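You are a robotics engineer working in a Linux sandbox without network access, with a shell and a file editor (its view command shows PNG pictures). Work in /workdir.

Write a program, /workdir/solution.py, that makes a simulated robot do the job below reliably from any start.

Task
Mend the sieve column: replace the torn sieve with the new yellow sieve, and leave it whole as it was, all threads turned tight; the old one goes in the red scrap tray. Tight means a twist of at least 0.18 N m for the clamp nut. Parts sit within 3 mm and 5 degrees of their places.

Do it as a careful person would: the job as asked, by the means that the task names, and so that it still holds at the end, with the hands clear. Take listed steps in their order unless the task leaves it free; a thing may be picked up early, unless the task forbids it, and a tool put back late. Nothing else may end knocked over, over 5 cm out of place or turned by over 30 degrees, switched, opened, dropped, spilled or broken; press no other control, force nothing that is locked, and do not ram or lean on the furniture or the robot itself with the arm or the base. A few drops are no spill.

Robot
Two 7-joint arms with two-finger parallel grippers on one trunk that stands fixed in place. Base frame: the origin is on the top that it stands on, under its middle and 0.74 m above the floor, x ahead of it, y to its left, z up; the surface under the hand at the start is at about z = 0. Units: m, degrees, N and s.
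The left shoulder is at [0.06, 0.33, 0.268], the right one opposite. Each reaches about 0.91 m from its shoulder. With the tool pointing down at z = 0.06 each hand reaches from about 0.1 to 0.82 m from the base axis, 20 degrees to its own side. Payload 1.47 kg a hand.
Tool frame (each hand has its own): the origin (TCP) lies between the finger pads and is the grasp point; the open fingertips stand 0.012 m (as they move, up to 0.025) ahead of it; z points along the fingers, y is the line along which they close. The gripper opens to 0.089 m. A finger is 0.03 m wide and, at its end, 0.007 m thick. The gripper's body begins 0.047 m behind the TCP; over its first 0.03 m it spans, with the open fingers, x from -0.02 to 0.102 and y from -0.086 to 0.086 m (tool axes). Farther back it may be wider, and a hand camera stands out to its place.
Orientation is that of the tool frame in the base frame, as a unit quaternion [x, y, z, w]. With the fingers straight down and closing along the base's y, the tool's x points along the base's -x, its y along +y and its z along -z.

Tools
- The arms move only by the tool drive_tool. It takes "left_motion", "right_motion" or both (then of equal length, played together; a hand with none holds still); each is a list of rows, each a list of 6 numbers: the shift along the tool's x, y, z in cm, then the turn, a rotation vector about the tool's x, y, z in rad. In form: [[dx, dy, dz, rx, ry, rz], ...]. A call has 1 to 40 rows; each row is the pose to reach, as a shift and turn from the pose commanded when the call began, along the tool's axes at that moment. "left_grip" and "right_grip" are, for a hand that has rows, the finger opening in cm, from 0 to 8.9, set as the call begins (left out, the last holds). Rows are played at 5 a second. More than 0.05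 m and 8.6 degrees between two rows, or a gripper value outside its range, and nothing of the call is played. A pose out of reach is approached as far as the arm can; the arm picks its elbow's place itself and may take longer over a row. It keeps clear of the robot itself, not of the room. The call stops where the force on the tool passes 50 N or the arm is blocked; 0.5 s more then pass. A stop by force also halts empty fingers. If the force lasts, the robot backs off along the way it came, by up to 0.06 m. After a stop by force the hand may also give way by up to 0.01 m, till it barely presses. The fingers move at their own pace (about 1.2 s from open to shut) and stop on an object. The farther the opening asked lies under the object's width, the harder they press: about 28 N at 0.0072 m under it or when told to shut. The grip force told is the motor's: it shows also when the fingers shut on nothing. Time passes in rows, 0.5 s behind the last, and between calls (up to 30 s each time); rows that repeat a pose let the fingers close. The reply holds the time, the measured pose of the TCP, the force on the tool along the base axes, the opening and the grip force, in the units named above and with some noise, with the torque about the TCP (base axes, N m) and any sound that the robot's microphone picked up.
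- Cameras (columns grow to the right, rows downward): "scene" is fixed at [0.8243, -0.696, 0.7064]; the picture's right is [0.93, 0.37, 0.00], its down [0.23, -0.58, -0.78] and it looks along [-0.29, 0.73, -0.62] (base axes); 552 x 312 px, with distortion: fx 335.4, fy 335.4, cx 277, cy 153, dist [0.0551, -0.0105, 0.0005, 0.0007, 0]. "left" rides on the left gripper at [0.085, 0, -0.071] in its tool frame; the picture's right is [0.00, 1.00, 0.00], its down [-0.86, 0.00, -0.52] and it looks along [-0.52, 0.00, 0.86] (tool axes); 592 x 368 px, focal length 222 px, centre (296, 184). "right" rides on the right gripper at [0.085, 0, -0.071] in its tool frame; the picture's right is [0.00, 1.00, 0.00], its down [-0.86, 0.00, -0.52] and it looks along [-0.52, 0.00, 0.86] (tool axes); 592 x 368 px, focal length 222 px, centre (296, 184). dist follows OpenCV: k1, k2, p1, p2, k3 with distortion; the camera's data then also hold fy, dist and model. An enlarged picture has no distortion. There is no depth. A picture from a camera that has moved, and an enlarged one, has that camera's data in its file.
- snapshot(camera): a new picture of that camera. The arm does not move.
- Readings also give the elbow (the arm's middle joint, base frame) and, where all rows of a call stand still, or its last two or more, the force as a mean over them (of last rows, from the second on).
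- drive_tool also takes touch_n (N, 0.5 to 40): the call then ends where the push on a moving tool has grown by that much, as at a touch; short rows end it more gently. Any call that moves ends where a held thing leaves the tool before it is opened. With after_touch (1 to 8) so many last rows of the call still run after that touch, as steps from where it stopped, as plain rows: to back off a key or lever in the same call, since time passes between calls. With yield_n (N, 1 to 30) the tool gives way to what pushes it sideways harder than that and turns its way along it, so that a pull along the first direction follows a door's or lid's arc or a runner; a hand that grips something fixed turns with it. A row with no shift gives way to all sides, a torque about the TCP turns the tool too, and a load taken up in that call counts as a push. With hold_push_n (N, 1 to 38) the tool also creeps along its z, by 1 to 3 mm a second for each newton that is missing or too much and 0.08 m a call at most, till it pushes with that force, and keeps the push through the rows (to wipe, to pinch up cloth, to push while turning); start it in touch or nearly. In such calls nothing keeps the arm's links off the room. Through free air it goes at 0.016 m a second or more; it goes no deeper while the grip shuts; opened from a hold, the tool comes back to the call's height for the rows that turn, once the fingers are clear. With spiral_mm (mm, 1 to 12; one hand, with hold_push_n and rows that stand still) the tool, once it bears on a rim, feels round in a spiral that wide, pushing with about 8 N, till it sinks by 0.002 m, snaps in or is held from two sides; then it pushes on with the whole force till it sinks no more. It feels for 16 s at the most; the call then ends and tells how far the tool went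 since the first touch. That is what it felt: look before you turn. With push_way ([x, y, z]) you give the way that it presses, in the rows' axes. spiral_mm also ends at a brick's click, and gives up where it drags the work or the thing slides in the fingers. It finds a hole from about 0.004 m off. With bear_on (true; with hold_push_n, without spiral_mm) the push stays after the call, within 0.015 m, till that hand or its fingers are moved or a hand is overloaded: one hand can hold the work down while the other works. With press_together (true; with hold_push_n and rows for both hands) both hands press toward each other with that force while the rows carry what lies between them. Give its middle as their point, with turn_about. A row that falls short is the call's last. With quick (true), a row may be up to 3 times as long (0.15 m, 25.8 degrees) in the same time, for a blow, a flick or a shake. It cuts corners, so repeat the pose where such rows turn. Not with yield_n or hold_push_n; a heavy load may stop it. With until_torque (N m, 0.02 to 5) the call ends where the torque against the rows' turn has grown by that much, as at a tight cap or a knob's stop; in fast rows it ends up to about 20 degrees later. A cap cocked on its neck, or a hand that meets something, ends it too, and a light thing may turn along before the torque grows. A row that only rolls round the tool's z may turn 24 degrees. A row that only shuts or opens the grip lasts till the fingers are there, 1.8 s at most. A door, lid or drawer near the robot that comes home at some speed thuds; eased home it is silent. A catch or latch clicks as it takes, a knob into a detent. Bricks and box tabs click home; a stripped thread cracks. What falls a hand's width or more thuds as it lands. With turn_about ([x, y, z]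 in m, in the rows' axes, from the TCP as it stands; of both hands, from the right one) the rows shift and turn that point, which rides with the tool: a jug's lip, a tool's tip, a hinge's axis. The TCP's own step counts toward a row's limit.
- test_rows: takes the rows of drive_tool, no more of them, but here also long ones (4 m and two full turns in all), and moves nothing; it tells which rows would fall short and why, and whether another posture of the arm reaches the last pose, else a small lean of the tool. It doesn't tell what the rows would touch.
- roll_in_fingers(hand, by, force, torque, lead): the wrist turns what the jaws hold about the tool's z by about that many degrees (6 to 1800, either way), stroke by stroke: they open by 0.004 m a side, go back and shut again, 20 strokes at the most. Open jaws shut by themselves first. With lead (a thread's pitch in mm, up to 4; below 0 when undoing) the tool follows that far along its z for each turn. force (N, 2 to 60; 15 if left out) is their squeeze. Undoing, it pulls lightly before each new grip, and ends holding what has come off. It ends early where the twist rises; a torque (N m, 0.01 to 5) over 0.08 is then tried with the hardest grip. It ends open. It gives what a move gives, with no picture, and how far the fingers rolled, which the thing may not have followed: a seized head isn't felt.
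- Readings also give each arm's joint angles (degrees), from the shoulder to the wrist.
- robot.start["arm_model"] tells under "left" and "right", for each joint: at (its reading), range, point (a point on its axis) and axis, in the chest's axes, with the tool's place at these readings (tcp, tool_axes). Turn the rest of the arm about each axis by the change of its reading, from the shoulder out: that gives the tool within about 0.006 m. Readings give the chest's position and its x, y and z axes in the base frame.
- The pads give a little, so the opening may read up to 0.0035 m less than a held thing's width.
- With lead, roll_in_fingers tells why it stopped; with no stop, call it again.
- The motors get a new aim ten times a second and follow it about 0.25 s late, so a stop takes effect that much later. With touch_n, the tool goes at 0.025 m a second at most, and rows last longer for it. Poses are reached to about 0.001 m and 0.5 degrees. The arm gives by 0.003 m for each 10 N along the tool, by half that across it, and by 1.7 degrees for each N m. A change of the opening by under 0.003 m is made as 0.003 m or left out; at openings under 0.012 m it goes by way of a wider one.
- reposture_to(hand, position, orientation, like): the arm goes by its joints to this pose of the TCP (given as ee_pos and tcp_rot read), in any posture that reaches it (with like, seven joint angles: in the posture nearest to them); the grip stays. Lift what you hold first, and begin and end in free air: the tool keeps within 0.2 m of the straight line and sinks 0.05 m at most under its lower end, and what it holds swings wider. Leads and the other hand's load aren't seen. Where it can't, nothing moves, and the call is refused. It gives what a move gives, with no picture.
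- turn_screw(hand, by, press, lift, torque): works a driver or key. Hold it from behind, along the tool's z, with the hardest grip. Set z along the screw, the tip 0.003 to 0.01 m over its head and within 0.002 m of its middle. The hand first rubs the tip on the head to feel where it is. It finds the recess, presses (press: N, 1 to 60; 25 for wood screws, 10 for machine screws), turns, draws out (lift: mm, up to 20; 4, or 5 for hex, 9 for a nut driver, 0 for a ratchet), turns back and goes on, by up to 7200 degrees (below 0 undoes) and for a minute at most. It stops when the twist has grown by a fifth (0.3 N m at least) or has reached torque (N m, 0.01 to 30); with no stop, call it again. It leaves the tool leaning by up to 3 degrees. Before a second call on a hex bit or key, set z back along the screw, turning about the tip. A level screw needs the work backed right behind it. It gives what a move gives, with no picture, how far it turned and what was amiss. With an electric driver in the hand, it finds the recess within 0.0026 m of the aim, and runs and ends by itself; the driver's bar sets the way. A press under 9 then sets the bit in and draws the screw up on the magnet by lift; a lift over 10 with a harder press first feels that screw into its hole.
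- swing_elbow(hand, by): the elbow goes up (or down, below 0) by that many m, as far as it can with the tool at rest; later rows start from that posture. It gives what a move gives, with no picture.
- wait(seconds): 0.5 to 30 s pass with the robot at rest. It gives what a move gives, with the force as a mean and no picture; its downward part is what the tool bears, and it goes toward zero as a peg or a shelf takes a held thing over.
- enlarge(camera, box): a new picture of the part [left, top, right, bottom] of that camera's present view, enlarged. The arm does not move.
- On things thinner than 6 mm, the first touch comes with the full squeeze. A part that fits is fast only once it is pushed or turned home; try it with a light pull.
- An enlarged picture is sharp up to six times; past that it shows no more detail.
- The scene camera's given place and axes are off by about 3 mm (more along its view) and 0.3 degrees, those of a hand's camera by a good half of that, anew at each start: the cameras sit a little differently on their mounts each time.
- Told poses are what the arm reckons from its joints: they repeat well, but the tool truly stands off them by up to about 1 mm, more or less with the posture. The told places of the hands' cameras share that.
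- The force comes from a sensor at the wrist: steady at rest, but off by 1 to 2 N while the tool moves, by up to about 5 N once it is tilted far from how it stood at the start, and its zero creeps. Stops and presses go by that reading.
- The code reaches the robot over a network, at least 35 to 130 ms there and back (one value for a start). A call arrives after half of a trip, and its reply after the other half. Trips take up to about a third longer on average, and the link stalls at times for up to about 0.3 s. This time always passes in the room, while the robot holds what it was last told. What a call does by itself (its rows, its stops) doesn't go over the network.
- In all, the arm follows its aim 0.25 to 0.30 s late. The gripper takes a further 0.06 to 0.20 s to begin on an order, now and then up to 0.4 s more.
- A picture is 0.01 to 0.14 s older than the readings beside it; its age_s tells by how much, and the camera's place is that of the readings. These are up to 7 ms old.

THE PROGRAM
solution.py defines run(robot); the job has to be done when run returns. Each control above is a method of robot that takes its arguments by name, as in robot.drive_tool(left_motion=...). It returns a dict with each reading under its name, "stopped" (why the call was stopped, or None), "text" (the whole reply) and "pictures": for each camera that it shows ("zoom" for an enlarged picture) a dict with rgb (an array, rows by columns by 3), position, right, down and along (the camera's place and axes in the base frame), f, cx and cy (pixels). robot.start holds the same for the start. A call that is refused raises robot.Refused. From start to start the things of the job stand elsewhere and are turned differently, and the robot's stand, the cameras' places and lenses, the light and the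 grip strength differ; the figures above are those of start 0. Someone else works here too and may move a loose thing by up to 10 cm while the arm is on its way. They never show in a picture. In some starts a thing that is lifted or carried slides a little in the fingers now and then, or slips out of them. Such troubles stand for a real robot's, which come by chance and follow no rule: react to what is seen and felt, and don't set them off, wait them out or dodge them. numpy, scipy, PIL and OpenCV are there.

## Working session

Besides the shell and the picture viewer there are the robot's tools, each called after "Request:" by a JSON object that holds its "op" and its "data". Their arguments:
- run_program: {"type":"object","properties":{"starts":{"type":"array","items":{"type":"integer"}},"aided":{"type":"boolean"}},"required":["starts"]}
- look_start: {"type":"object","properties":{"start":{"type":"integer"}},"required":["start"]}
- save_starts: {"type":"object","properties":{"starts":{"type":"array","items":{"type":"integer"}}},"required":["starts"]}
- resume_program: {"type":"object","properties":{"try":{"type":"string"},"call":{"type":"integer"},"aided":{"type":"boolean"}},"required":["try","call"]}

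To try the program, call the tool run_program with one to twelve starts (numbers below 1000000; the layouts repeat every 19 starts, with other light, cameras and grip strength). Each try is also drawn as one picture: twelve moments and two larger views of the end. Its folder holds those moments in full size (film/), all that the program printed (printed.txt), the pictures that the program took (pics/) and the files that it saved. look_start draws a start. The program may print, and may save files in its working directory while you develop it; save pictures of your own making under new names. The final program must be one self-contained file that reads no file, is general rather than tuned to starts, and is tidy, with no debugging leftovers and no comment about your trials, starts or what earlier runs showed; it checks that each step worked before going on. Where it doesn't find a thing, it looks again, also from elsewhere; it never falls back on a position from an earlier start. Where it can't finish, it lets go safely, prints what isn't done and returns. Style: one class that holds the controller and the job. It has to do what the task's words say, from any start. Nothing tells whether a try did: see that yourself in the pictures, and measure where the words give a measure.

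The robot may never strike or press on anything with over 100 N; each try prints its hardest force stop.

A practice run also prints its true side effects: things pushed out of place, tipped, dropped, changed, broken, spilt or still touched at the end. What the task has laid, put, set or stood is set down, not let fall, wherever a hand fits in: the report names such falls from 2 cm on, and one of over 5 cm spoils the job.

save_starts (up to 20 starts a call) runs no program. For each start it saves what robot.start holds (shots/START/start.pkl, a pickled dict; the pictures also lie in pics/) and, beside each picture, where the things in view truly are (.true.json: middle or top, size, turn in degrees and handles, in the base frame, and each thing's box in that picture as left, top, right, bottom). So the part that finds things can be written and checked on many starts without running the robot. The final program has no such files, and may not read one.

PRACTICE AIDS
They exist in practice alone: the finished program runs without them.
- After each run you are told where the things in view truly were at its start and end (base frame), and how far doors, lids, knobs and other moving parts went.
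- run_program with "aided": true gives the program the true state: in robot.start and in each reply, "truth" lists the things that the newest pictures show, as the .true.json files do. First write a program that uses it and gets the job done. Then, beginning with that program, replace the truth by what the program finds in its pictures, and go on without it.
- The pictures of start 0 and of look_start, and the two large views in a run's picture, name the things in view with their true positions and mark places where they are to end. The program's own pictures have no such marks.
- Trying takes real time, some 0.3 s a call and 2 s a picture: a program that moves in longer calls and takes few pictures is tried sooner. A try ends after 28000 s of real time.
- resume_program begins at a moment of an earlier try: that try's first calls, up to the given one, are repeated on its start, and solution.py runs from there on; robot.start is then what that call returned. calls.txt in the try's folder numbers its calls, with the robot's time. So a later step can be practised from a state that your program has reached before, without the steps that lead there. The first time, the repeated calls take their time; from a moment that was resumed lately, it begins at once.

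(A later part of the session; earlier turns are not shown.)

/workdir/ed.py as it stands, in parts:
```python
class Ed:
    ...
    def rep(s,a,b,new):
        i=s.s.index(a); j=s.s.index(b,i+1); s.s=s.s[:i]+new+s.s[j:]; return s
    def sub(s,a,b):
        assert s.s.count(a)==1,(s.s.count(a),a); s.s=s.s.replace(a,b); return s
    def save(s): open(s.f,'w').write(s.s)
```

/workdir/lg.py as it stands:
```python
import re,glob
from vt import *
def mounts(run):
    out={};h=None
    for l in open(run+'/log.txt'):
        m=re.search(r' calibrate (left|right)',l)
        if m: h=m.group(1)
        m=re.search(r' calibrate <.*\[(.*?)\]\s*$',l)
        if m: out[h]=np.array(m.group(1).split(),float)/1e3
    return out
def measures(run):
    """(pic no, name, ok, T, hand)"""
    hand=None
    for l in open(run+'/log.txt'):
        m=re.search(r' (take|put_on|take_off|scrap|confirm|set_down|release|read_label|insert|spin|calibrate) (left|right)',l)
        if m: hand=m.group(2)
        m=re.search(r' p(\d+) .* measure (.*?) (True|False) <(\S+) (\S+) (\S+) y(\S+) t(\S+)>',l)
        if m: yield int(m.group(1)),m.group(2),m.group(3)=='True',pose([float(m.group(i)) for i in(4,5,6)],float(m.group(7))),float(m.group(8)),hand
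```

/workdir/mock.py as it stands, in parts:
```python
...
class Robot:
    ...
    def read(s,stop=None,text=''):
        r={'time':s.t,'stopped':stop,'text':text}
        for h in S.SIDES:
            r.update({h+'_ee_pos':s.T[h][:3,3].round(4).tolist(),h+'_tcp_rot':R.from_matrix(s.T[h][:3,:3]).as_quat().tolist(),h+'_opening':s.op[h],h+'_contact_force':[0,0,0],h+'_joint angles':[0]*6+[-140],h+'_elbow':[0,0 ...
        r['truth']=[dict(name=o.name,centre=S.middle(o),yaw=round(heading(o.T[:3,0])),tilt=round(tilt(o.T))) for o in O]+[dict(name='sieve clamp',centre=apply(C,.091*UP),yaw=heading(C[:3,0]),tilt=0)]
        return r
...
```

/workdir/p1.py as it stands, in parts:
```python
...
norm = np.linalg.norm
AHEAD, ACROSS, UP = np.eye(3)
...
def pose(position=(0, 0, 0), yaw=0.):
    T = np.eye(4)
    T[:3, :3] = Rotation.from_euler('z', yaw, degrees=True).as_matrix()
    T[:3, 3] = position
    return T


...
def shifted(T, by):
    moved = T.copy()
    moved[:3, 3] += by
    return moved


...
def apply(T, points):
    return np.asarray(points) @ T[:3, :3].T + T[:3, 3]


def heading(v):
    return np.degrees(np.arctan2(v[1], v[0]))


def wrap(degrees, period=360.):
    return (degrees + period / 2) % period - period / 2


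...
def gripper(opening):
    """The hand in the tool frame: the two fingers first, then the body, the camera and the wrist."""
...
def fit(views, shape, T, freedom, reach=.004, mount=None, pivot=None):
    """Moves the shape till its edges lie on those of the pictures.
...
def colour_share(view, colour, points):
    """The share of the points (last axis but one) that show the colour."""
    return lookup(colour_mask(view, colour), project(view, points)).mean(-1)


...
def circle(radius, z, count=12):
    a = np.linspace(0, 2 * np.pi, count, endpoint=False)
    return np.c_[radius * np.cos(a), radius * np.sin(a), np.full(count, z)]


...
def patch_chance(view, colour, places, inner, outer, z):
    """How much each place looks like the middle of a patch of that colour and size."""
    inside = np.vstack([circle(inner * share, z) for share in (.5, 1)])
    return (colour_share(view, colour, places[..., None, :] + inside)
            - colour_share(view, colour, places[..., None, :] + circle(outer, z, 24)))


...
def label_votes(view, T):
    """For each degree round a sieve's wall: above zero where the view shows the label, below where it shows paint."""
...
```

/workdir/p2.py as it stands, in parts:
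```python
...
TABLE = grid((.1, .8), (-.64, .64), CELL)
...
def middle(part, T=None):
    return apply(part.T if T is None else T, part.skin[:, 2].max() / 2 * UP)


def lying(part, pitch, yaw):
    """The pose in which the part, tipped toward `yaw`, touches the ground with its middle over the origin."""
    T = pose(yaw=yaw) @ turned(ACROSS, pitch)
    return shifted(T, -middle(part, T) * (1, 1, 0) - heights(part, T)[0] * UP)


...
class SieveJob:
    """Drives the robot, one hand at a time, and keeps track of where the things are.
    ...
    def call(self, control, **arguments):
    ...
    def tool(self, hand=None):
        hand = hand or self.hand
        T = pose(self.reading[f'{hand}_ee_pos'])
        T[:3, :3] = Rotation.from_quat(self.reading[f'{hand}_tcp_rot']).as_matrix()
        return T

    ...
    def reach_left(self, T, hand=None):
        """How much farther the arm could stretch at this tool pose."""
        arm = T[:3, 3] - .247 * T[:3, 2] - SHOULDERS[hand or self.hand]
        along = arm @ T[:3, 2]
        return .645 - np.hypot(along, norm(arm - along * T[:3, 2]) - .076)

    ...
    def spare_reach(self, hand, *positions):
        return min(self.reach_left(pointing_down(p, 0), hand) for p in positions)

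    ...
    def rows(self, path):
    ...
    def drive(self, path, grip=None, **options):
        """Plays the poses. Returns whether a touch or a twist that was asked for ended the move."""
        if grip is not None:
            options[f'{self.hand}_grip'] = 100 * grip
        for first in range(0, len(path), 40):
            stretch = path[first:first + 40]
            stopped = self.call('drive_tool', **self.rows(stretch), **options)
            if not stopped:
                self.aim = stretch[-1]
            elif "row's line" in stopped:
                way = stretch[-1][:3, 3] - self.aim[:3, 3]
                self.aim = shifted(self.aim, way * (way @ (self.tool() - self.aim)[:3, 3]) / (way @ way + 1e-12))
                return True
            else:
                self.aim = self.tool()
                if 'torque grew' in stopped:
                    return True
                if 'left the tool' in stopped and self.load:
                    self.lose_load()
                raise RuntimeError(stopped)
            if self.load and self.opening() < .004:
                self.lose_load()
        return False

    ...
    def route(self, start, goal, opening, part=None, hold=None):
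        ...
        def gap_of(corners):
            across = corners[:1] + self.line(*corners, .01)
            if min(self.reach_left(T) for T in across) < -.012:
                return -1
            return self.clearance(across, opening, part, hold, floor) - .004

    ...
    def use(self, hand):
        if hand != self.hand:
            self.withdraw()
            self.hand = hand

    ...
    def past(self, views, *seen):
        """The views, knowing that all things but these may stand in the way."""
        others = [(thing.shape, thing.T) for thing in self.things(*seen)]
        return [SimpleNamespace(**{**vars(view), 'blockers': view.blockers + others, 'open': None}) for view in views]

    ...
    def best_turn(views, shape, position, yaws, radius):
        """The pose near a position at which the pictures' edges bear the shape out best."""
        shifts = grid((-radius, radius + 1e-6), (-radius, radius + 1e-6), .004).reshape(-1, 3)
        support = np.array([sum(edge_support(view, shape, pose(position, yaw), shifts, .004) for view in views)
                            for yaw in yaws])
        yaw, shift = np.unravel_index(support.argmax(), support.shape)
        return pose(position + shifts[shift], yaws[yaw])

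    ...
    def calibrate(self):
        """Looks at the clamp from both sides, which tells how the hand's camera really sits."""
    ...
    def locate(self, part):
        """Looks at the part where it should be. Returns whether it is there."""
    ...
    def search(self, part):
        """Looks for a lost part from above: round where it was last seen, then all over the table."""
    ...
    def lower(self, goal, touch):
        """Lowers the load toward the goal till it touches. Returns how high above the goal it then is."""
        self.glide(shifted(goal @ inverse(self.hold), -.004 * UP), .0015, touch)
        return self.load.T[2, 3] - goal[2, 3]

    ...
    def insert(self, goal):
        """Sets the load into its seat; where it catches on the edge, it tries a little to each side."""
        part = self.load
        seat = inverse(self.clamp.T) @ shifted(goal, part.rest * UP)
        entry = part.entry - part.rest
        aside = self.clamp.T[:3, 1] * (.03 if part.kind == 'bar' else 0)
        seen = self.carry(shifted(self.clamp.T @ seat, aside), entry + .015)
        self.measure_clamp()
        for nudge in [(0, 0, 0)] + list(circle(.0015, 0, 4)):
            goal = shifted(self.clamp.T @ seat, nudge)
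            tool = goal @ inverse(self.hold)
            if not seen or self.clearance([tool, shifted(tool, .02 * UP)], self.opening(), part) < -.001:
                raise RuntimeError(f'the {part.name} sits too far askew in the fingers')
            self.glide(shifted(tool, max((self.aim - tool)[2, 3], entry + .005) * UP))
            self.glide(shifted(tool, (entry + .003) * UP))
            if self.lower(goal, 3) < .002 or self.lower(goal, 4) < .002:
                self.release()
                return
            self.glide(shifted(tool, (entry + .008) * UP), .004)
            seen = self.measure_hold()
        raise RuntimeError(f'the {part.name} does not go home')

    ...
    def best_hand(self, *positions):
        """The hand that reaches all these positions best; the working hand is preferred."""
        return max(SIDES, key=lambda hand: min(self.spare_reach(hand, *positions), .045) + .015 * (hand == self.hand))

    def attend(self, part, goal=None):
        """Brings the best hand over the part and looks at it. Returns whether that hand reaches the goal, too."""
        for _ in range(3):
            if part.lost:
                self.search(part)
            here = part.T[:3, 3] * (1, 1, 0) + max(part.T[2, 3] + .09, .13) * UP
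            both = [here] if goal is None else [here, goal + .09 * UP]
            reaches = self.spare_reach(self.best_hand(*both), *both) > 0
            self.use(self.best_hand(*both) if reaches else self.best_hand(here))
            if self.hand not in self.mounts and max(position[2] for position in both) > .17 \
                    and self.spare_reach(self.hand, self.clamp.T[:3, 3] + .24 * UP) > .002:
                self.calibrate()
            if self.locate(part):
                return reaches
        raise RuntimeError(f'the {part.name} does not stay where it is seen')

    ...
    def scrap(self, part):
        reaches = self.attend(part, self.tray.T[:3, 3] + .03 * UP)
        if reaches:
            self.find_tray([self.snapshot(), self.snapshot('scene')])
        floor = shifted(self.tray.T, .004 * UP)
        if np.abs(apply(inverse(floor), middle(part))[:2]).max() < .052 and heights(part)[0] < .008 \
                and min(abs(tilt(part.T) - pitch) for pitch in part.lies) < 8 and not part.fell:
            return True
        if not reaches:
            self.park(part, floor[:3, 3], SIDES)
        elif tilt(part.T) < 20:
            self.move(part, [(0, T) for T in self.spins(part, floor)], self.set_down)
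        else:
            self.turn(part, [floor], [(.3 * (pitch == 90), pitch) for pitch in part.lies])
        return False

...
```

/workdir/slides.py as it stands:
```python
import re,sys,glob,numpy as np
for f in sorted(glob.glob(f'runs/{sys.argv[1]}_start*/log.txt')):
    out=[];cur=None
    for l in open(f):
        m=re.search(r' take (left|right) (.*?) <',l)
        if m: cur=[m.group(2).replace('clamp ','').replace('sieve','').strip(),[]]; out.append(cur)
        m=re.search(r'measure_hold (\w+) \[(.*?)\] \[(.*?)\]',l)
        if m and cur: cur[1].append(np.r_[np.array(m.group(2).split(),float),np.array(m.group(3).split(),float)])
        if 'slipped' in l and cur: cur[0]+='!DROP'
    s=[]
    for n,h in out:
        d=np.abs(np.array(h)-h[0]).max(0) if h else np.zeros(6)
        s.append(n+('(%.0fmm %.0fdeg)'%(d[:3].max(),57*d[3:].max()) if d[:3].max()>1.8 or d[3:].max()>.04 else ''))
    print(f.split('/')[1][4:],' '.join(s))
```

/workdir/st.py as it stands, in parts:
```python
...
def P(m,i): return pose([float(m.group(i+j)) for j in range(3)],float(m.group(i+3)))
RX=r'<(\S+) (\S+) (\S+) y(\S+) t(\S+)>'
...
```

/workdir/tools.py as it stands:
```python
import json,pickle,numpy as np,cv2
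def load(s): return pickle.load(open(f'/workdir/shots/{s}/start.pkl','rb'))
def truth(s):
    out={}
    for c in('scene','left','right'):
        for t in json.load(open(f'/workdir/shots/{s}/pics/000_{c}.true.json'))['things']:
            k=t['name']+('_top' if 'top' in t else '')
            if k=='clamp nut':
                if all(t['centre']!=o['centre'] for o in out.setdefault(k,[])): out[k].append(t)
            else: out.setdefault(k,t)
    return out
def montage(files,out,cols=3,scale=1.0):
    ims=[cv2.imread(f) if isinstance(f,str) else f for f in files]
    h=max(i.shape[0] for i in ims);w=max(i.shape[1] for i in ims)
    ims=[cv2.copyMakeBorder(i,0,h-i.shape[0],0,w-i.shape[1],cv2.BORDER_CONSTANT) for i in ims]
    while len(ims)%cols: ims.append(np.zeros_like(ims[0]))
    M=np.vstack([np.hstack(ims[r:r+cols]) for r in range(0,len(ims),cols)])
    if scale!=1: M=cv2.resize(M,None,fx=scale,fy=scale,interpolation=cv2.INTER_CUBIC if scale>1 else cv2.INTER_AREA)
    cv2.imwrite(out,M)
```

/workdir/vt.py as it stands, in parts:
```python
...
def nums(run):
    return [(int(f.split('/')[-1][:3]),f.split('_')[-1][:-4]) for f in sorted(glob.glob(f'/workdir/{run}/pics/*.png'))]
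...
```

```bash
cd /workdir && cat fk.py | head -30; grep -h -B3 -A1 REPOSTURE runs/020_start3[1-8]/log.txt | grep -v 'fit q' | cut -c1-130 | sed 's/  */ /g' | head -70
```

```text
import tools,numpy as np
from p1 import *
from scipy.optimize import least_squares
m=tools.load(2)['arm_model']['right']
def fk(q):
    T=np.eye(4)
    for a,p,x,v in zip(m['at'],m['point'],m['axis'],q): T=T@pose(p)@turned(np.array(x)/norm(x),v-a)@pose(-np.array(p))
    P=np.eye(4); P[:3,:3]=np.array(m['tool_axes']).T; P[:3,3]=m['tcp']; return T@P
from scipy.spatial.transform import Rotation as R
def ik(G,q3,q0):
    def f(x):
        T=fk(np.r_[x[:2],q3,x[2:]]); return np.r_[(T-G)[:3,3]*1e3,R.from_matrix(T[:3,:3].T@G[:3,:3]).as_rotvec()*300]
    r=least_squares(f,np.delete(q0,2)); return np.r_[r.x[:2],q3,r.x[2:]],r.cost
if __name__=='__main__':
  for r,z in((.4,.07),(.45,.27),(.5,.07),(.55,.22),(.62,.08),(.65,.24),(.28,.34)):
    G=pointing_down((.06+r,-.33,z-.268),180); q0,_=ik(G,0,np.array([0,20,0,80,0,70,0.])); out=[]
    for d in(25,35,50,70):
        q1,c=ik(G,d,q0+(-d,0,0,0,0,0,0)); dev=max(norm((fk(q0+(q1-q0)*s)-G)[:3,3]) for s in np.linspace(0,1,11))
        out.append('%d: %.1fmm J1 %.0f J2 %.0f dq7 %.0f%s'%(d,dev*1e3,q1[0],q1[1],q1[6]-q0[6],'!'*int(c>1)))
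    print(r,z,q0.round(),' | '.join(out))
 0 p0 0.0 survey left
 3 p0 4.6 travel <0.4700 -0.2400 0.3200 y-27.6 t0.0> [ 0.3 -0.1 -0.7] q1237 [ 48 -14 -32 -134] elb 0.56
 5 p1 4.6 SWING_ELBOW [ 48 -14 -32 114 -8 78 -134]
 6 p1 5.7 REPOSTURE_TO [ 16 -12 -3 114 -1 77 -140]
 7 p1 11.9 travel <0.5000 -0.1600 0.3200 y-178.9 t0.0> [ 0.4 -0.1 -0.1] q1237 [12 -2 9 20] elb 0.56
--
 0 p0 0.0 survey left
 3 p0 4.5 travel <0.4700 -0.2400 0.3200 y-27.6 t0.0> [ 0.3 -0.1 0.2] q1237 [ 50 -14 -34 -133] elb 0.56
 5 p1 4.5 SWING_ELBOW [ 50 -14 -34 114 -8 78 -133]
 6 p1 5.5 REPOSTURE_TO [ 16 -12 -4 114 -1 78 -139]
 7 p1 11.7 travel <0.5000 -0.1600 0.3200 y-178.9 t0.0> [ 0.2 -0.3 -0.6] q1237 [12 -2 8 20] elb 0.56
--
 23 p11 46.7 calibrate <0.5490 -0.1089 0.0000 y86.9 t0.0> TRUE d=[-1. -0.9 0. ] yaw 87.0 tilt 0 [ 0.8171 1.1076 -0.6471 
 24 p11 46.7 SWING_ELBOW [ -3 14 30 100 -8 68 -140]
 25 p11 50.0 REPOSTURE_TO [ 23 12 2 100 0 68 -145]
 26 p11 52.6 travel <0.5455 -0.1748 0.2300 y-25.7 t0.0> [-0.1819 0.0392 -0.2 ] q1237 [ 19 8 -1 -137] elb 0.55
--
 0 p0 0.0 survey left
 3 p0 4.4 travel <0.4700 -0.2400 0.3200 y-27.6 t0.0> [ 0.4 -0.4 0.1] q1237 [ 51 -14 -34 -133] elb 0.56
 5 p1 4.4 SWING_ELBOW [ 51 -14 -34 114 -8 78 -133]
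 6 p1 5.4 REPOSTURE_TO [ 20 -12 -6 114 -1 78 -139]
 7 p1 11.5 travel <0.5000 -0.1600 0.3200 y-178.9 t0.0> [ 0.4 -0.1 0.5] q1237 [15 -1 6 20] elb 0.56
--
 0 p0 0.0 survey left
 3 p0 4.5 travel <0.4700 -0.2400 0.3200 y-27.6 t0.0> [-0.4 -0.6 0.1] q1237 [ 55 -15 -37 -132] elb 0.56
 5 p1 4.5 SWING_ELBOW [ 55 -15 -37 114 -9 78 -132]
 6 p1 5.4 REPOSTURE_TO [ 19 -12 -6 114 -1 78 -139]
 7 p1 11.5 travel <0.5000 -0.1600 0.3200 y-178.9 t0.0> [0.3 0. 0.4] q1237 [15 -1 6 20] elb 0.56
--
 0 p0 0.0 survey left
 3 p0 4.4 travel <0.4700 -0.2400 0.3200 y-27.6 t0.0> [ 0.4 0. -0.1] q1237 [ 48 -14 -32 -134] elb 0.56
 5 p1 4.4 SWING_ELBOW [ 48 -14 -32 114 -7 78 -134]
 6 p1 5.3 REPOSTURE_TO [ 16 -12 -3 114 -1 78 -140]
 7 p1 11.3 travel <0.5000 -0.1600 0.3200 y-178.9 t0.0> [0.3 0.3 0.1] q1237 [12 -2 9 20] elb 0.56
 9 p2 13.8 travel <0.3300 -0.4200 0.3400 y141.6 t0.0> [-0.6 -0.4 -0.2] q1237 [ -6 -39 -8 26] elb 0.53
 10 p2 15.8 travel <0.4700 0.2400 0.3200 y27.6 t0.0> [-0.1 0.4 -0.1] q1237 [ 57 -15 -39 -132] elb 0.56
 12 p3 15.8 SWING_ELBOW [ 57 -15 -39 114 -10 78 -132]
 13 p3 16.7 REPOSTURE_TO [ 19 -12 -6 114 -2 77 -139]
 14 p3 22.8 travel <0.5000 0.1600 0.3200 y178.9 t0.0> [-0.4 -0.3 -0.1] q1237 [15 -2 6 20] elb 0.56
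--
 227 p92 389.5 calibrate <0.4886 0.0565 0.0000 y75.4 t0.0> TRUE d=[0.6 0.5 0. ] yaw 75.0 tilt 0 [-0.1516 -1.4415 -0.04 5.41
 228 p92 389.5 SWING_ELBOW [ 16 23 32 88 -13 72 -115]
 229 p92 392.1 REPOSTURE_TO [ 38 21 5 88 -2 72 -122]
 230 p92 394.7 travel <0.4886 0.0565 0.2060 y-14.7 t0.0> [-0.3279 -0.1676 -0.1 ] q1237 [ 38 22 5 -122] elb 0.52
--
 0 p0 0.0 survey left
 3 p0 5.0 travel <0.4700 -0.2400 0.3200 y-27.6 t0.0> [ 0.2 -0.2 -0.3] q1237 [ 50 -14 -33 -133] elb 0.56
 5 p1 5.0 SWING_ELBOW [ 50 -14 -33 114 -8 78 -133]
 6 p1 6.1 REPOSTURE_TO [ 16 -12 -3 114 -1 77 -139]
 7 p1 12.4 travel <0.5000 -0.1600 0.3200 y-178.9 t0.0> [ 0.1 -0.4 -0.1] q1237 [12 -2 9 20] elb 0.56
--
 276 p113 511.9 suspects 3 [3, 1, 13] [[0.558, 0.305, 0.021]]
 276 p113 511.9 confirm left yellow sieve <0.5580 0.3053 0.0029 y-0.0 t1.1>
 277 p113 511.9 SWING_ELBOW [ 41 -11 -30 120 -6 70 -115]
 278 p113 522.2 REPOSTURE_TO [ 13 -10 -4 121 -1 69 -120]
 279 p113 525.6 travel <0.5580 0.3050 0.0979 y51.6 t0.0> [ 0.4066 -0.1729 0.2299] q1237 [ 9 16 -7 -127] elb 0.54
--
 0 p0 0.0 survey left
 3 p0 4.6 travel <0.4700 -0.2400 0.3200 y-27.6 t0.0> [ 0.1 -0.2 -0.2] q1237 [ 50 -14 -34 -133] elb 0.56
 5 p1 4.6 SWING_ELBOW [ 50 -14 -34 114 -8 78 -133]
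 6 p1 5.6 REPOSTURE_TO [ 16 -12 -4 114 -1 78 -139]
 7 p1 11.8 travel <0.5000 -0.1600 0.3200 y-178.9 t0.0> [-0.5 0.6 0.2] q1237 [13 -2 8 20] elb 0.56
--
 449 p186 707.5 tighten right clamp nut
 449 p186 707.5 spin right clamp nut 3.2
 450 p186 707.5 SWING_ELBOW [ 47 15 -33 99 9 69 142]
 451 p186 709.0 REPOSTURE_TO [ 24 13 -6 98 2 69 147]
 452 p186 718.6 travel <0.5766 -0.1671 0.2355 y-14.5 t0.0> [-0.1592 0.1032 -0.2101] q1237 [ -1 14 21 -144] elb 0.54
```

```bash
cd /workdir && python - <<'E'
from ed import Ed
e=Ed('p2.py')
e.sub("""            stopped = self.call('drive_tool', **self.rows(stretch), **options)
            if not stopped:
""","""            stopped = self.call('drive_tool', **self.rows(stretch), **options)
            if not stopped and ('out of reach' in self.reading['text'] or norm((self.tool() - stretch[-1])[:3, 3]) > .012):
                stopped = 'the arm fell short'
            if not stopped:
""")
e.sub("""            if min(self.reach_left(T) for T in across) < -.012:
""","""            if min(self.reach_left(T) for T in across) < min(0, self.reach_left(start)) - .002:
""")
e.sub("""        for nudge in [(0, 0, 0)] + list(circle(.0015, 0, 4)):
""","""        for nudge in [(0, 0, 0), *circle(.0013, 0, 4), (0, 0, 0), *circle(.0018, 0, 8)[1::2]]:
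""")
e.sub("""            if self.lower(goal, 3) < .002 or self.lower(goal, 4) < .002:""","""            if self.lower(goal, 3) < .0028 or self.lower(goal, 4) < .0028:""")
e.rep("""            here = part.T[:3, 3] * (1, 1, 0) + max(""","""            if self.locate(part):""","""            both = [overhead(place) for place in (middle(part), goal) if place is not None]
            reaches = self.spare_reach(self.best_hand(*both), *both) > 0
            self.use(self.best_hand(*both) if reaches else self.best_hand(both[0]))
            if self.hand not in self.mounts and max(place[2] for place in both) > .2 \\
                    and self.spare_reach(self.hand, overhead(self.clamp.T[:3, 3] + .1 * UP)) > 0:
                self.calibrate()
""")
e.sub("""def lying(part, pitch, yaw):""","""def overhead(place):
    \"\"\"How high the hand has to get over a place on the table, or over one on the column.\"\"\"
    return np.r_[place[:2], max(place[2] + .08, .245) if place[2] > .07 else .13]


def lying(part, pitch, yaw):""")
e.sub("self.attend(part, self.tray.T[:3, 3] + .03 * UP)","self.attend(part, self.tray.T[:3, 3])")
e.save()
E
cat ed.py; grep -n -A16 'def attend' p2.py; python - <<'E'
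import tools,numpy as np
from types import SimpleNamespace
S=SimpleNamespace(); exec(open('p1.py').read()+open('p2.py').read(),S.__dict__)
for l in range(19):
    tr=tools.truth(l); j=S.SieveJob(SimpleNamespace(start=tools.load(l))); C=S.pose([*tr['sieve clamp']['centre'][:2],0],tr['sieve clamp']['yaw'])
    t=tr.get('red scrap tray_top') or tr['red scrap tray']; t=np.r_[(t.get('top') or t['centre'])[:2],0]
    o=S.overhead
    print(l,C[:2,3],*['%s c%3.0f n%3.0f,%3.0f tray%4.0f y%4.0f'%(h[0],*[1e3*j.spare_reach(h,o(p)) for p in [S.apply(C,(0,0,.1)),S.apply(C,(-.066,0,.18)),S.apply(C,(.066,0,.18)),t,np.array(tr['yellow sieve']['centre'])]]) for h in S.SIDES],sep=' | ')
E
```

```text
class Ed:
    def __init__(s,f): s.f=f; s.s=open(f).read()
    def rep(s,a,b,new):
        i=s.s.index(a); j=s.s.index(b,i+1); s.s=s.s[:i]+new+s.s[j:]; return s
    def sub(s,a,b):
        assert s.s.count(a)==1,(s.s.count(a),a); s.s=s.s.replace(a,b); return s
    def save(s): open(s.f,'w').write(s.s)
1004:    def attend(self, part, goal=None):
1005-        """Brings the best hand over the part and looks at it. Returns whether that hand reaches the goal, too."""
1006-        for _ in range(3):
1007-            if part.lost:
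1008-                self.search(part)
1009-            both = [overhead(place) for place in (middle(part), goal) if place is not None]
1010-            reaches = self.spare_reach(self.best_hand(*both), *both) > 0
1011-            self.use(self.best_hand(*both) if reaches else self.best_hand(both[0]))
1012-            if self.hand not in self.mounts and max(place[2] for place in both) > .2 \
1013-                    and self.spare_reach(self.hand, overhead(self.clamp.T[:3, 3] + .1 * UP)) > 0:
1014-                self.calibrate()
1015-            if self.locate(part):
1016-                return reaches
1017-        raise RuntimeError(f'the {part.name} does not stay where it is seen')
1018-
1019-    def turn(self, part, spots, stages):
1020-        """Takes a part that lies anyhow and sets it down at the best of the (penalty, tilt) stages."""
0 | [ 0.599 -0.101] | r c 88 n125, 36 tray 219 y -78 | l c -9 n-31, -2 tray -83 y 215
1 | [0.535 0.098] | r c 39 n 24, 36 tray 269 y -80 | l c140 n 76,188 tray -34 y 257
2 | [ 0.511 -0.116] | r c166 n214,101 tray 278 y -39 | l c 43 n 45, 24 tray -56 y 287
3 | [0.488 0.15 ] | r c 35 n 16, 37 tray 251 y -95 | l c197 n132,243 tray   8 y 279
4 | [ 0.517 -0.131] | r c167 n162,149 tray 234 y  -7 | l c 30 n-31, 77 tray-142 y 189
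5 | [0.56  0.015] | r c 68 n 51, 67 tray 234 y -96 | l c 83 n 19,134 tray -50 y 218
6 | [ 0.556 -0.067] | r c110 n 79,123 tray 239 y -72 | l c 42 n-24, 97 tray -57 y 234
7 | [0.57 0.05] | r c 42 n 64,  4 tray 239 y -96 | l c 92 n 48,118 tray -89 y 213
8 | [ 0.489 -0.108] | r c180 n187,152 tray 254 y -86 | l c 63 n  7,105 tray -70 y 209
9 | [ 0.476 -0.01 ] | r c143 n129,136 tray 245 y -36 | l c132 n 67,182 tray-125 y 203
10 | [ 0.444 -0.053] | r c189 n223,135 tray 238 y -90 | l c128 n 90,146 tray -58 y 222
11 | [ 0.459 -0.075] | r c189 n235,124 tray 230 y -78 | l c104 n117, 72 tray -88 y 234
12 | [ 0.493 -0.094] | r c172 n148,173 tray 246 y -27 | l c 70 n  3,123 tray-106 y 211
13 | [ 0.475 -0.151] | r c207 n172,220 tray 241 y  -0 | l c 43 n-24, 96 tray-140 y 209
14 | [ 0.55  -0.108] | r c132 n149, 95 tray 218 y -86 | l c 22 n-24, 53 tray -91 y 223
15 | [ 0.507 -0.131] | r c175 n145,183 tray 230 y -56 | l c 36 n-31, 91 tray-112 y 210
16 | [ 0.507 -0.04 ] | r c136 n185, 71 tray 242 y -80 | l c 93 n 89, 78 tray -50 y 228
17 | [0.488 0.056] | r c 97 n139, 39 tray 229 y-172 | l c158 n130,165 tray   8 y 203
18 | [ 0.502 -0.038] | r c139 n189, 74 tray 305 y -19 | l c 98 n 96, 81 tray -46 y 279
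```

```bash
cd /workdir && f() { awk -v a=$2 -v b=$3 '$1>=a && $1<=b' runs/020_start$1/log.txt | grep -v -E 'travel|plan ->' | cut -c1-170 | sed 's/  */ /g'; echo; }; f 34 456 476; f 32 158 192; python slides.py 020 2>&1 | tail -n 15
```

```text
 456 p206 753.0 fit q0.74 2 [ 0.7742 -0.4401 0. ]
 456 p206 753.0 measure_clamp <0.5041 -0.1326 0.0000 y134.7 t0.0> TRUE d=[-0.9 -0.6 -0. ] yaw 135.0 tilt 0 
 459 p206 756.3 ROLL fingers rolled: 20.0 | strokes: 2 | stopped: the twist at the wrist rose to the torque asked for
 462 p207 772.6 fit q0.87 1 [-0.5645 1.1971 1.2599]
 462 p207 772.6 fit q0.87 1 [-0.0478 -0.2724 -0.1487]
 462 p207 772.6 measure clamp nut True <0.5511 -0.1792 0.1702 y149.6 t0.0> seated TRUE d=[ 0.1 -0.2 1.7] yaw -99.0 tilt 0
 462 p207 772.6 tighten -> False
 462 p207 772.6 screw_on -> False
 462 p207 772.6 screw_on right clamp nut
 465 p210 772.6 fit q0.70 3 [-0.8915 0.2744 0. ]
 465 p210 772.6 measure_clamp <0.5032 -0.1323 0.0000 y134.8 t0.0> TRUE d=[-1.8 -0.3 -0. ] yaw 135.0 tilt 0 
 466 p211 772.6 fit q0.87 1 [ 0.763 -0.2444 -0.2688]
 466 p211 772.6 fit q0.85 1 [-0.1657 -0.3154 -0.22 ]
 466 p211 772.6 measure clamp nut True <0.5510 -0.1794 0.1697 y149.8 t0.0> seated TRUE d=[-0. -0.4 1.2] yaw -99.0 tilt 0
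 466 p211 772.6 tighten right clamp nut
 469 p213 775.0 fit q0.75 2 [ 0.896 -0.2868 0. ]
 469 p213 775.0 measure_clamp <0.5041 -0.1326 0.0000 y134.7 t0.0> TRUE d=[-0.9 -0.6 -0. ] yaw 135.0 tilt 0 
 472 p213 778.1 ROLL fingers rolled: 21.0 | strokes: 2 | stopped: the twist at the wrist rose to the torque asked for
 475 p214 794.9 fit q0.87 1 [-0.3167 1.0968 -0.212 ]
 475 p214 794.9 fit q0.86 1 [-0.226 -0.3989 -0.2741]
 475 p214 794.9 measure clamp nut True <0.5512 -0.1791 0.1692 y149.6 t0.0> seated TRUE d=[ 0.2 -0.1 0.7] yaw -99.0 tilt 0
 475 p214 794.9 tighten -> True
 475 p214 794.9 screw_on -> True
 475 p214 794.9 screw_on right clamp nut
 475 p214 794.9 put_on right clamp nut

 161 p61 309.9 fit q0.96 3 [0.6044 0.1372 0.7619]
 161 p61 309.9 fit q0.97 3 [-0.0274 0.0191 -0.4698]
 161 p61 309.9 measure clamp bar True <0.4763 -0.1504 0.1587 y138.7 t0.0> seated TRUE d=[ 1.3 0.6 -0.3] yaw 139.0 tilt 0
 165 p61 315.7 STOP stopped in row 9 (right hand): the held thing left the tool; the commanded pose is now the measured 
 165 p61 317.8 !! take the clamp bar slipped out of the fingers
 165 p61 317.8 let_go right
 167 p61 322.8 take_off right clamp bar
 167 p61 322.8 search right clamp bar
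 175 p65 335.6 suspects 15 [1, 26, 26, 147, 161, 358, 342, 160] [[0.475, -0.151, 0.164]]
 175 p65 335.6 confirm right clamp bar <0.4754 -0.1506 0.1581 y138.7 t0.1>
 177 p66 366.6 recognise (<0.4752 -0.1506 0.1597 y138.8 t0.9>,0.9424) TRUE d=[0.3 0.4 0.7] yaw 139.0 tilt 0
 179 p67 371.2 recognise (<0.4754 -0.1507 0.1590 y138.7 t0.3>,0.8665) TRUE d=[0.4 0.4 0. ] yaw 139.0 tilt 0
 179 p67 371.2 fit q0.86 2 [ 0.0416 -0.0088 -0.0042]
 179 p67 371.2 confirm -> True
 182 p70 371.2 fit q0.78 3 [-0.2572 -0.0319 0. ]
 182 p70 371.2 measure_clamp <0.4755 -0.1507 0.0000 y138.7 t0.0> TRUE d=[ 0.5 0.3 -0. ] yaw 139.0 tilt 0 
 185 p73 371.2 fit q0.81 3 [ 0.2137 -0.0862 -0.1581]
 185 p73 371.2 fit q0.81 3 [ 0.0222 -0.0145 0.0051]
 185 p73 371.2 measure clamp bar True <0.4754 -0.1508 0.1589 y138.7 t0.0> seated TRUE d=[ 0.4 0.2 -0.1] yaw 139.0 tilt 0
 185 p73 371.2 take right clamp bar <0.4754 -0.1508 0.1859 y-41.3 t0.0> 0.0238
 189 p76 378.2 fit q0.95 3 [-0.0329 0.1351 0.7615]
 189 p76 378.2 fit q0.94 3 [ 0.0574 -0.0426 -0.6202]
 189 p76 378.2 measure clamp bar True <0.4754 -0.1507 0.1590 y138.8 t0.0> seated TRUE d=[ 0.4 0.3 -0. ] yaw 139.0 tilt 0

start31 nut nut bar cover red torn yellow yellow red red cover(5mm 0deg) bar nut nut
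start32 nut nut bar!DROP bar cover red torn yellow red cover(4mm 0deg) bar(2mm 0deg) nut nut
start33 nut nut bar cover red torn yellow red red cover(4mm 0deg) bar nut nut
start34 nut nut bar cover(2mm 0deg) red torn yellow red cover bar nut nut
start35 nut nut bar cover red torn yellow red cover bar nut nut
start36 nut nut bar cover red torn yellow red cover bar nut nut
start37 nut nut bar cover red torn yellow red cover bar nut nut(2mm 0deg)
start38 nut nut bar cover red torn yellow yellow red cover bar nut nut
start39 nut nut bar cover red torn yellow red cover bar nut nut
start40 nut nut bar cover red torn yellow red cover bar nut nut
start41 nut nut bar cover red torn torn torn yellow red cover bar nut nut
start42 nut nut bar cover red torn yellow red cover bar nut nut
```

```bash
cd /workdir && f() { awk -v a=$2 -v b=$3 '$1>=a && $1<=b' runs/020_start$1/log.txt | grep -E ' (take|insert|set_down|read_label|measure|scrap|put_on) ' | grep -v -e '->' | cut -c1-170 | sed 's/  */ /g'; echo; }; f 31 235 375; f 33 280 345;  f 41 195 275
```

```text
 235 p97 425.1 measure torn sieve True <0.5167 -0.3498 0.0041 y102.6 t0.0> TRUE d=[-0.3 1.2 0.1] yaw 103.0 tilt 0
 237 p99 425.1 put_on right yellow sieve
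 249 p106 446.1 measure yellow sieve True <0.5451 0.2278 0.0057 y-0.0 t0.0> TRUE d=[ 0.1 -0.2 -0.3] yaw 90.0 tilt 0
 249 p106 446.1 read_label left yellow sieve
 251 p107 447.8 measure yellow sieve True <0.5456 0.2283 0.0053 y-0.0 t0.0> TRUE d=[ 0.6 0.3 -0.7] yaw 90.0 tilt 0
 254 p109 452.0 measure yellow sieve True <0.5449 0.2279 0.0053 y0.0 t0.0> TRUE d=[-0.1 -0.1 -0.7] yaw 90.0 tilt 0
 255 p110 452.0 take left yellow sieve <0.5449 0.2279 0.0348 y131.5 t0.0> 0.06
 257 p111 454.5 measure yellow sieve True <0.5452 0.2280 0.0057 y90.0 t0.0> TRUE d=[ 0.2 -0. -0.3] yaw 90.0 tilt 0
 262 p112 462.5 insert left <0.4937 -0.0944 0.0860 y131.5 t0.0>
 271 p115 476.9 put_on left yellow sieve
 275 p119 476.9 measure yellow sieve True <0.4937 -0.0947 0.0854 y131.5 t0.0> seated TRUE d=[-0.3 0.3 -0.6] yaw 135.0 tilt 0
 275 p119 476.9 read_label left yellow sieve
 277 p120 480.8 measure yellow sieve True <0.4930 -0.0953 0.0849 y131.5 t0.0> seated TRUE d=[-1. -0.3 -1.1] yaw 135.0 tilt 0
 278 p121 480.8 take left yellow sieve <0.4930 -0.0953 0.1144 y-93.6 t0.0> 0.06
 280 p122 485.1 measure yellow sieve True <0.4938 -0.0953 0.0856 y135.5 t0.0> seated TRUE d=[-0.2 -0.3 -0.4] yaw 135.0 tilt 0
 285 p123 493.3 insert left <0.4935 -0.0942 0.0860 y131.4 t0.0>
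 294 p126 503.7 put_on left yellow sieve
 298 p130 503.7 measure yellow sieve True <0.4941 -0.0954 0.0855 y131.5 t0.0> seated TRUE d=[ 0.1 -0.4 -0.5] yaw 131.0 tilt 0
 298 p130 503.7 read_label left yellow sieve
 300 p131 507.7 measure yellow sieve True <0.4936 -0.0955 0.0850 y131.5 t0.0> seated TRUE d=[-0.4 -0.5 -1. ] yaw 131.0 tilt 0
 301 p132 507.7 put_on left red sieve
 303 p133 510.4 measure red sieve True <0.6291 0.0419 -0.0005 y134.9 t0.0> TRUE d=[ 0.1 -0.1 -0.5] yaw 131.0 tilt 0
 303 p133 510.4 take left red sieve <0.6291 0.0419 0.0290 y-93.5 t0.0> 0.06
 305 p134 512.8 measure red sieve True <0.6295 0.0421 -0.0005 y134.9 t0.0> TRUE d=[ 0.5 0.1 -0.5] yaw 131.0 tilt 0
 310 p135 520.6 insert left <0.4934 -0.0947 0.1100 y131.5 t0.0>
 320 p139 533.5 put_on left red sieve
 324 p143 533.5 measure red sieve True <0.4937 -0.0960 0.1097 y131.6 t0.0> seated TRUE d=[ 0.7 -1. -0.3] yaw 123.0 tilt 0
 324 p143 533.5 read_label left red sieve
 326 p144 537.1 measure red sieve True <0.4931 -0.0961 0.1091 y131.6 t0.0> seated TRUE d=[ 0.1 -1.1 -0.9] yaw 123.0 tilt 0
 327 p145 537.1 take left red sieve <0.4931 -0.0961 0.1386 y176.6 t0.0> 0.06
 329 p146 540.6 measure red sieve True <0.4934 -0.0953 0.1095 y123.6 t0.0> seated TRUE d=[ 0.4 -0.3 -0.5] yaw 123.0 tilt 0
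 334 p147 548.7 insert left <0.4937 -0.0949 0.1100 y131.6 t0.0>
 344 p151 559.1 put_on left red sieve
 348 p155 559.1 measure red sieve True <0.4937 -0.0954 0.1092 y131.7 t0.0> seated TRUE d=[-0.3 -0.4 -0.8] yaw 131.0 tilt 0
 348 p155 559.1 read_label left red sieve
 350 p156 562.2 measure red sieve True <0.4937 -0.0957 0.1094 y131.7 t0.0> seated TRUE d=[-0.3 -0.7 -0.6] yaw 131.0 tilt 0
 351 p157 562.2 put_on left sieve cover
 354 p158 571.7 measure sieve cover True <0.6286 -0.2084 0.0010 y120.0 t0.0> TRUE d=[-0.4 1.6 0.5] yaw 120.0 tilt 0
 354 p158 571.7 take right sieve cover <0.6286 -0.2084 0.0365 y176.4 t0.0> 0.026
 357 p159 575.6 measure sieve cover True <0.6288 -0.2082 0.0012 y120.0 t0.0> TRUE d=[-0.2 1.8 0.7] yaw 120.0 tilt 0
 362 p160 583.4 insert right <0.4934 -0.0945 0.1350 y131.4 t0.0>
 372 p164 597.1 put_on right sieve cover

 280 p116 496.9 measure yellow sieve True <0.5476 -0.1079 0.0859 y87.4 t0.0> seated TRUE d=[-1.4 0.1 -0.1] yaw 87.0 tilt 0
 280 p116 496.9 read_label left yellow sieve
 282 p117 500.8 measure yellow sieve True <0.5473 -0.1085 0.0857 y87.4 t0.0> seated TRUE d=[-1.7 -0.5 -0.3] yaw 87.0 tilt 0
 283 p118 500.8 put_on left red sieve
 285 p119 504.1 measure red sieve True <0.6269 0.0570 0.0000 y89.9 t0.0> TRUE d=[-2.1 0. 0. ] yaw 93.0 tilt 0
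 285 p119 504.1 take left red sieve <0.6269 0.0570 0.0295 y147.5 t0.0> 0.06
 287 p120 506.4 measure red sieve True <0.6272 0.0571 -0.0001 y89.9 t0.0> TRUE d=[-1.8 0.1 -0.1] yaw 93.0 tilt 0
 292 p121 514.2 insert left <0.5472 -0.1074 0.1100 y87.5 t0.0>
 302 p125 527.9 put_on left red sieve
 306 p129 527.9 measure red sieve True <0.5475 -0.1078 0.1100 y87.7 t0.0> seated TRUE d=[-1.5 0.2 -0. ] yaw 91.0 tilt 0
 306 p129 527.9 read_label left red sieve
 308 p130 530.7 measure red sieve True <0.5475 -0.1080 0.1100 y87.7 t0.0> seated TRUE d=[-1.5 -0. 0. ] yaw 91.0 tilt 0
 309 p131 530.7 take left red sieve <0.5475 -0.1080 0.1395 y132.6 t0.0> 0.06
 311 p132 533.9 measure red sieve True <0.5475 -0.1078 0.1097 y91.7 t0.0> seated TRUE d=[-1.5 0.2 -0.3] yaw 91.0 tilt 0
 316 p133 541.8 insert left <0.5470 -0.1076 0.1100 y87.6 t0.0>
 326 p137 551.6 put_on left red sieve
 330 p141 551.6 measure red sieve True <0.5476 -0.1078 0.1099 y87.6 t0.0> seated TRUE d=[-1.4 0.2 -0.1] yaw 90.0 tilt 0
 330 p141 551.6 read_label left red sieve
 332 p142 555.0 measure red sieve True <0.5476 -0.1082 0.1098 y87.6 t0.0> seated TRUE d=[-1.4 -0.2 -0.2] yaw 90.0 tilt 0
 333 p143 555.0 put_on left sieve cover
 335 p144 559.5 measure sieve cover True <0.5075 0.1285 0.0011 y104.7 t0.0> TRUE d=[-0.5 0.5 0.6] yaw 105.0 tilt 0
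 335 p144 559.5 take left sieve cover <0.5075 0.1285 0.0366 y177.4 t0.0> 0.026
 337 p145 562.2 measure sieve cover True <0.5075 0.1285 0.0014 y104.7 t0.0> TRUE d=[-0.5 0.5 0.9] yaw 105.0 tilt 0
 342 p146 570.0 insert left <0.5472 -0.1073 0.1350 y87.4 t0.0>

 197 p76 371.1 measure sieve cover True <0.5567 0.2361 0.0010 y165.1 t0.0> TRUE d=[-0.3 0.1 0.5] yaw 166.0 tilt 0
 202 p80 374.6 measure red sieve True <0.4874 0.1488 0.1096 y147.9 t0.0> seated TRUE d=[-0.6 -0.2 -0.4] yaw 148.0 tilt 0
 202 p80 374.6 take left red sieve <0.4874 0.1488 0.1391 y-167.1 t0.0> 0.06
 204 p81 378.1 measure red sieve True <0.4873 0.1487 0.1099 y147.9 t0.0> seated TRUE d=[-0.7 -0.3 -0.1] yaw 148.0 tilt 0
 209 p82 385.8 set_down left <0.4600 -0.0760 0.0000 y120.0 t0.0>
 216 p84 397.6 measure red sieve True <0.4601 -0.0774 -0.0001 y120.0 t0.0> TRUE d=[-0.9 -0.4 -0.1] yaw 120.0 tilt 0
 216 p84 397.6 scrap left torn sieve
 230 p94 414.7 measure torn sieve True <0.4888 0.1481 0.0855 y148.3 t0.0> seated TRUE d=[ 0.8 -0.9 -0.5] yaw 148.0 tilt 0
 232 p96 414.7 take right torn sieve <0.4888 0.1481 0.1150 y103.3 t0.0> 0.06
 234 p97 418.4 measure torn sieve True <0.4888 0.1484 0.0856 y148.3 t0.0> seated TRUE d=[ 0.8 -0.6 -0.4] yaw 148.0 tilt 0
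 239 p98 426.4 set_down right <0.4927 -0.2169 0.0040 y122.0 t0.0>
 245 p99 440.4 scrap right torn sieve
 246 p100 440.4 measure torn sieve True <0.4936 -0.2161 0.0036 y122.0 t0.0> TRUE d=[ 1.6 -1.1 -0.4] yaw 122.0 tilt 0
 248 p102 440.4 take right torn sieve <0.4936 -0.2161 0.0331 y103.3 t0.0> 0.06
 252 p103 447.6 measure torn sieve True <0.4934 -0.2162 0.0035 y122.0 t0.0> TRUE d=[ 1.4 -1.2 -0.5] yaw 122.0 tilt 0
 257 p104 455.6 set_down right <0.4617 -0.1227 0.0040 y125.9 t0.0>
 263 p105 465.5 scrap right torn sieve
 264 p106 465.5 measure torn sieve True <0.4620 -0.1228 -0.0006 y126.0 t0.0> TRUE d=[ 1. -0.8 -0.6] yaw 124.0 tilt 0
 266 p108 465.5 take right torn sieve <0.4620 -0.1228 0.0289 y103.3 t0.0> 0.06
 268 p109 468.1 measure torn sieve True <0.4619 -0.1229 -0.0006 y126.0 t0.0> TRUE d=[ 0.9 -0.9 -0.6] yaw 124.0 tilt 0
 273 p110 475.9 set_down right <0.4950 -0.2160 0.0040 y117.8 t0.0>
```

```bash
cd /workdir && cat > lab.py <<'E'
from st import *
import glob
job=None
for run in sorted(glob.glob('runs/020_start*')):
    nn=[x for x in nums(run) if x[0]>0]; mt=mounts(run); L=open(run+'/log.txt').read().split('\n'); out=[]; hand=None
    for i,l in enumerate(L):
        m=re.search(r' read_label (\w+)',l)
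        if m: hand=m.group(1); votes=np.zeros(360); ind=len(l)-len(l[17:].lstrip())
        elif hand:
            m=re.search(r' p(\d+) .* measure .* True '+RX+r'.* yaw (\S+) tilt',l)
            if m:
                T=P(m,2); v=lv(run,nn[int(m.group(1))][0],.078,mt.get(hand,np.zeros(6)),'zoom'); votes+=S.label_votes(v,T); true=float(m.group(7))
                W=np.clip((S.LABEL+1.5-np.abs(wrap(np.arange(360)-np.arange(360)[:,None])))/3,0,1); lb=(W@votes).argmax()
                if (W@votes)[lb]>S.LABEL: out.append('%s%+.1f(%d)'%('s' if T[2,3]>.05 else 't',wrap(heading(T[:3,0])+lb+90-true),(W@votes)[lb])); hand=None
    print(run[-2:],*out)
E
python lab.py; for s in $(seq 31 42); do echo $s $(grep -A12 ' scrap ' runs/020_start$s/log.txt | grep -B3 'measure torn' | grep -c xx); done >/dev/null; awk '$1>=243 && $1<=248' runs/020_start41/log.txt | cut -c1-150
```

```text
31 t+0.0(55) s+0.5(54) s+0.5(55) s+0.6(50) s+0.7(49)
32 t+1.0(57) s-0.3(57) s-0.5(57)
33 t+1.0(57) s-0.6(54) s+0.7(53) s+0.6(53)
34 t+0.0(57) s-0.2(57) s+0.1(53)
35 t+1.0(39) s-0.4(49) s-1.2(49)
36 t+1.0(49) s-0.5(57) s-0.5(57)
37 t+0.0(68) s-0.9(55) s+0.0(48)
38 t+0.0(57) s+0.5(57) s-0.6(57)
39 t+0.0(57) s-0.2(57) s+0.1(57)
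40 t+0.0(57) s-0.2(57) s-0.1(57)
41 t+1.0(52) s+0.0(57) t+0.0(46) s+0.1(57)
42 t+0.0(57) s+0.4(57) s+0.5(56)
 243 p99   437.1    lower -0.0002757 [-0.5, 0.1, 0.4] [0.7637 0.9258]
 243 p99   437.1    release right
 245 p99   440.4  scrap -> False
 245 p99   440.4  scrap right torn sieve
 246 p100  440.4      fit q0.90 1 [ 0.0471 -0.3921 -0.0059]
 246 p100  440.4      fit q0.88 1 [-0.038   0.1939 -0.091 ]
 246 p100  440.4   measure torn sieve True <0.4936 -0.2161 0.0036 y122.0 t0.0>  TRUE d=[ 1.6 -1.1 -0.4] yaw 122.0 tilt 0
 248 p102  440.4     fit q0.35 2 [1.6874 1.2841 0.    ]
 248 p102  440.4   plan -> (<0.4936 -0.2161 0.0331 y103.3 t0.0>,<0.4617 -0.1227 0.0040 y125.9 t0.0>)
 248 p102  440.4   take right torn sieve <0.4936 -0.2161 0.0331 y103.3 t0.0> 0.06
```

```bash
cd /workdir && cat > tr.py <<'E'
from st import *
import glob
for s in map(int,sys.argv[1:]):
    run=f'runs/020_start{s}'; st=tools.load(s%19); job=S.SieveJob(SimpleNamespace(start=st)); job.mounts=mounts(run)
    tr=tools.truth(s%19); t=tr.get('red scrap tray_top') or tr['red scrap tray']; TT=pose([*(t.get('top') or t['centre'])[:2],0],t['yaw'])
    nn=[x for x in nums(run) if x[0]>0]; out=[]; state=None
    for l in open(run+'/log.txt'):
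        m=re.search(r' measure_clamp '+RX,l)
        if m: job.clamp.T=P(m,1); job.clamp.lost=False
        m=re.search(r' measure (torn|red) sieve True '+RX,l)
        if m: p=getattr(job,m.group(1)); p.T=P(m,2); p.lost=False
        if re.search(r' scrap (left|right)',l): state='s'
        m=re.search(r' p(\d+) .*measure torn sieve True',l)
        if m and state=='s':
            state=None; k=int(m.group(1))
            if nn[k+1][1]!='scene': continue
            vs=[lv(run,nn[k][0],.078,job.mounts.get(nn[k][1],np.zeros(6)),nn[k][1]),lv(run,nn[k+1][0],None,np.zeros(6),'scene')]
            vs[1].blockers=[(S.gripper(.078),vs[0].tool)]
            vv=job.past(vs); ch=sum(S.patch_chance(v,'red',S.TABLE,.055,.11,.02) for v in vv); place=S.TABLE.reshape(-1,3)[ch.argmax()]
            def red(T): return np.mean([S.colour_share(v,'red',apply(T,circle(.055,.004,24))) for v in vv])
            T,q,_=S.fit(vv,S.TRAY,TT,[.01,.01,0,0,0,.1],.006); T2,q2,_=S.fit(vv,S.TRAY,job.best_turn(vv,S.TRAY,place,np.arange(0,90,5),.024),[.01,.01,0,0,0,.1],.006)
            f=[S.fit(vv,S.TRAY,shifted(TT,b),[.01,.01,0,0,0,.1],.006) for b in circle(.04,0,4)]
            out.append('q%.2f r%.2f d%.0f / ch%.1f q%.2f r%.2f d%.0f / f%.2f'%(q,red(T),1e3*norm((T-TT)[:3,3]),ch.max(),q2,red(T2),1e3*norm((T2-TT)[:3,3]),max(x[1] for x in f)))
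    print(s,' | '.join(out),flush=True)
E
python tr.py 31 32 33 34 35 36 37 38 39 40 41 42
```

```text
31 q0.59 r0.74 d4 / ch1.6 q0.56 r0.75 d3 / f0.48 | q0.50 r0.71 d1 / ch1.3 q0.51 r0.73 d3 / f0.40 | q0.51 r0.79 d1 / ch1.4 q0.56 r0.80 d4 / f0.45
32 q0.50 r0.86 d3 / ch1.9 q0.54 r0.86 d4 / f0.28 | q0.53 r0.84 d2 / ch1.3 q0.54 r0.84 d2 / f0.25 | q0.48 r0.81 d2 / ch1.3 q0.50 r0.78 d1 / f0.26
33 q0.53 r0.75 d2 / ch1.4 q0.50 r0.75 d2 / f0.39 | q0.45 r0.79 d0 / ch1.3 q0.42 r0.78 d1 / f0.33 | q0.46 r0.82 d0 / ch1.4 q0.40 r0.78 d4 / f0.35
34 q0.55 r0.85 d6 / ch1.5 q0.55 r0.85 d6 / f0.39 | q0.53 r0.81 d3 / ch1.4 q0.54 r0.79 d4 / f0.30 | q0.54 r0.79 d3 / ch1.4 q0.54 r0.79 d4 / f0.29
35 q0.48 r0.94 d1 / ch2.0 q0.48 r0.94 d1 / f0.30 | q0.46 r0.61 d1 / ch1.2 q0.44 r0.61 d2 / f0.24 | q0.44 r0.60 d1 / ch1.2 q0.43 r0.60 d1 / f0.27
36 q0.51 r1.00 d2 / ch2.0 q0.51 r1.00 d3 / f0.25 | q0.50 r0.77 d2 / ch1.3 q0.45 r0.73 d1 / f0.18 | q0.50 r0.74 d2 / ch1.3 q0.49 r0.74 d2 / f0.18
37 q0.52 r0.54 d4 / ch1.2 q0.50 r0.56 d7 / f0.33 | q0.47 r0.81 d2 / ch1.3 q0.43 r0.82 d1 / f0.24 | q0.47 r0.77 d2 / ch1.3 q0.42 r0.73 d1 / f0.27
38 q0.49 r0.60 d3 / ch1.4 q0.50 r0.60 d4 / f0.31 | q0.43 r0.50 d0 / ch1.0 q0.37 r0.49 d3 / f0.32 | q0.51 r0.79 d1 / ch1.4 q0.51 r0.79 d1 / f0.33
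39 q0.48 r0.35 d6 / ch1.0 q0.49 r0.35 d6 / f0.28 | q0.44 r0.57 d2 / ch1.3 q0.46 r0.53 d5 / f0.32 | q0.49 r0.65 d3 / ch1.3 q0.48 r0.65 d3 / f0.31
40 q0.53 r0.93 d4 / ch2.0 q0.52 r0.93 d4 / f0.35 | q0.54 r0.81 d4 / ch1.4 q0.54 r0.81 d4 / f0.28 | q0.47 r0.83 d0 / ch1.4 q0.45 r0.84 d3 / f0.27
41 q0.69 r0.34 d8 / ch0.9 q0.71 r0.34 d9 / f0.53 | q0.46 r0.47 d1 / ch1.0 q0.35 r0.40 d103 / f0.38 | q0.47 r0.59 d0 / ch1.4 q0.45 r0.63 d8 / f0.32 | q0.52 r0.40 d1 / ch1.0 q0.51 r0.40 d2 / f0.37 | q0.51 r0.74 d1 / ch1.4 q0.48 r0.77 d3 / f0.40
42 q0.51 r0.81 d3 / ch2.0 q0.49 r0.95 d18 / f0.36 | q0.54 r0.70 d2 / ch1.4 q0.48 r0.72 d2 / f0.36 | q0.52 r0.71 d0 / ch1.4 q0.51 r0.72 d3 / f0.38
```

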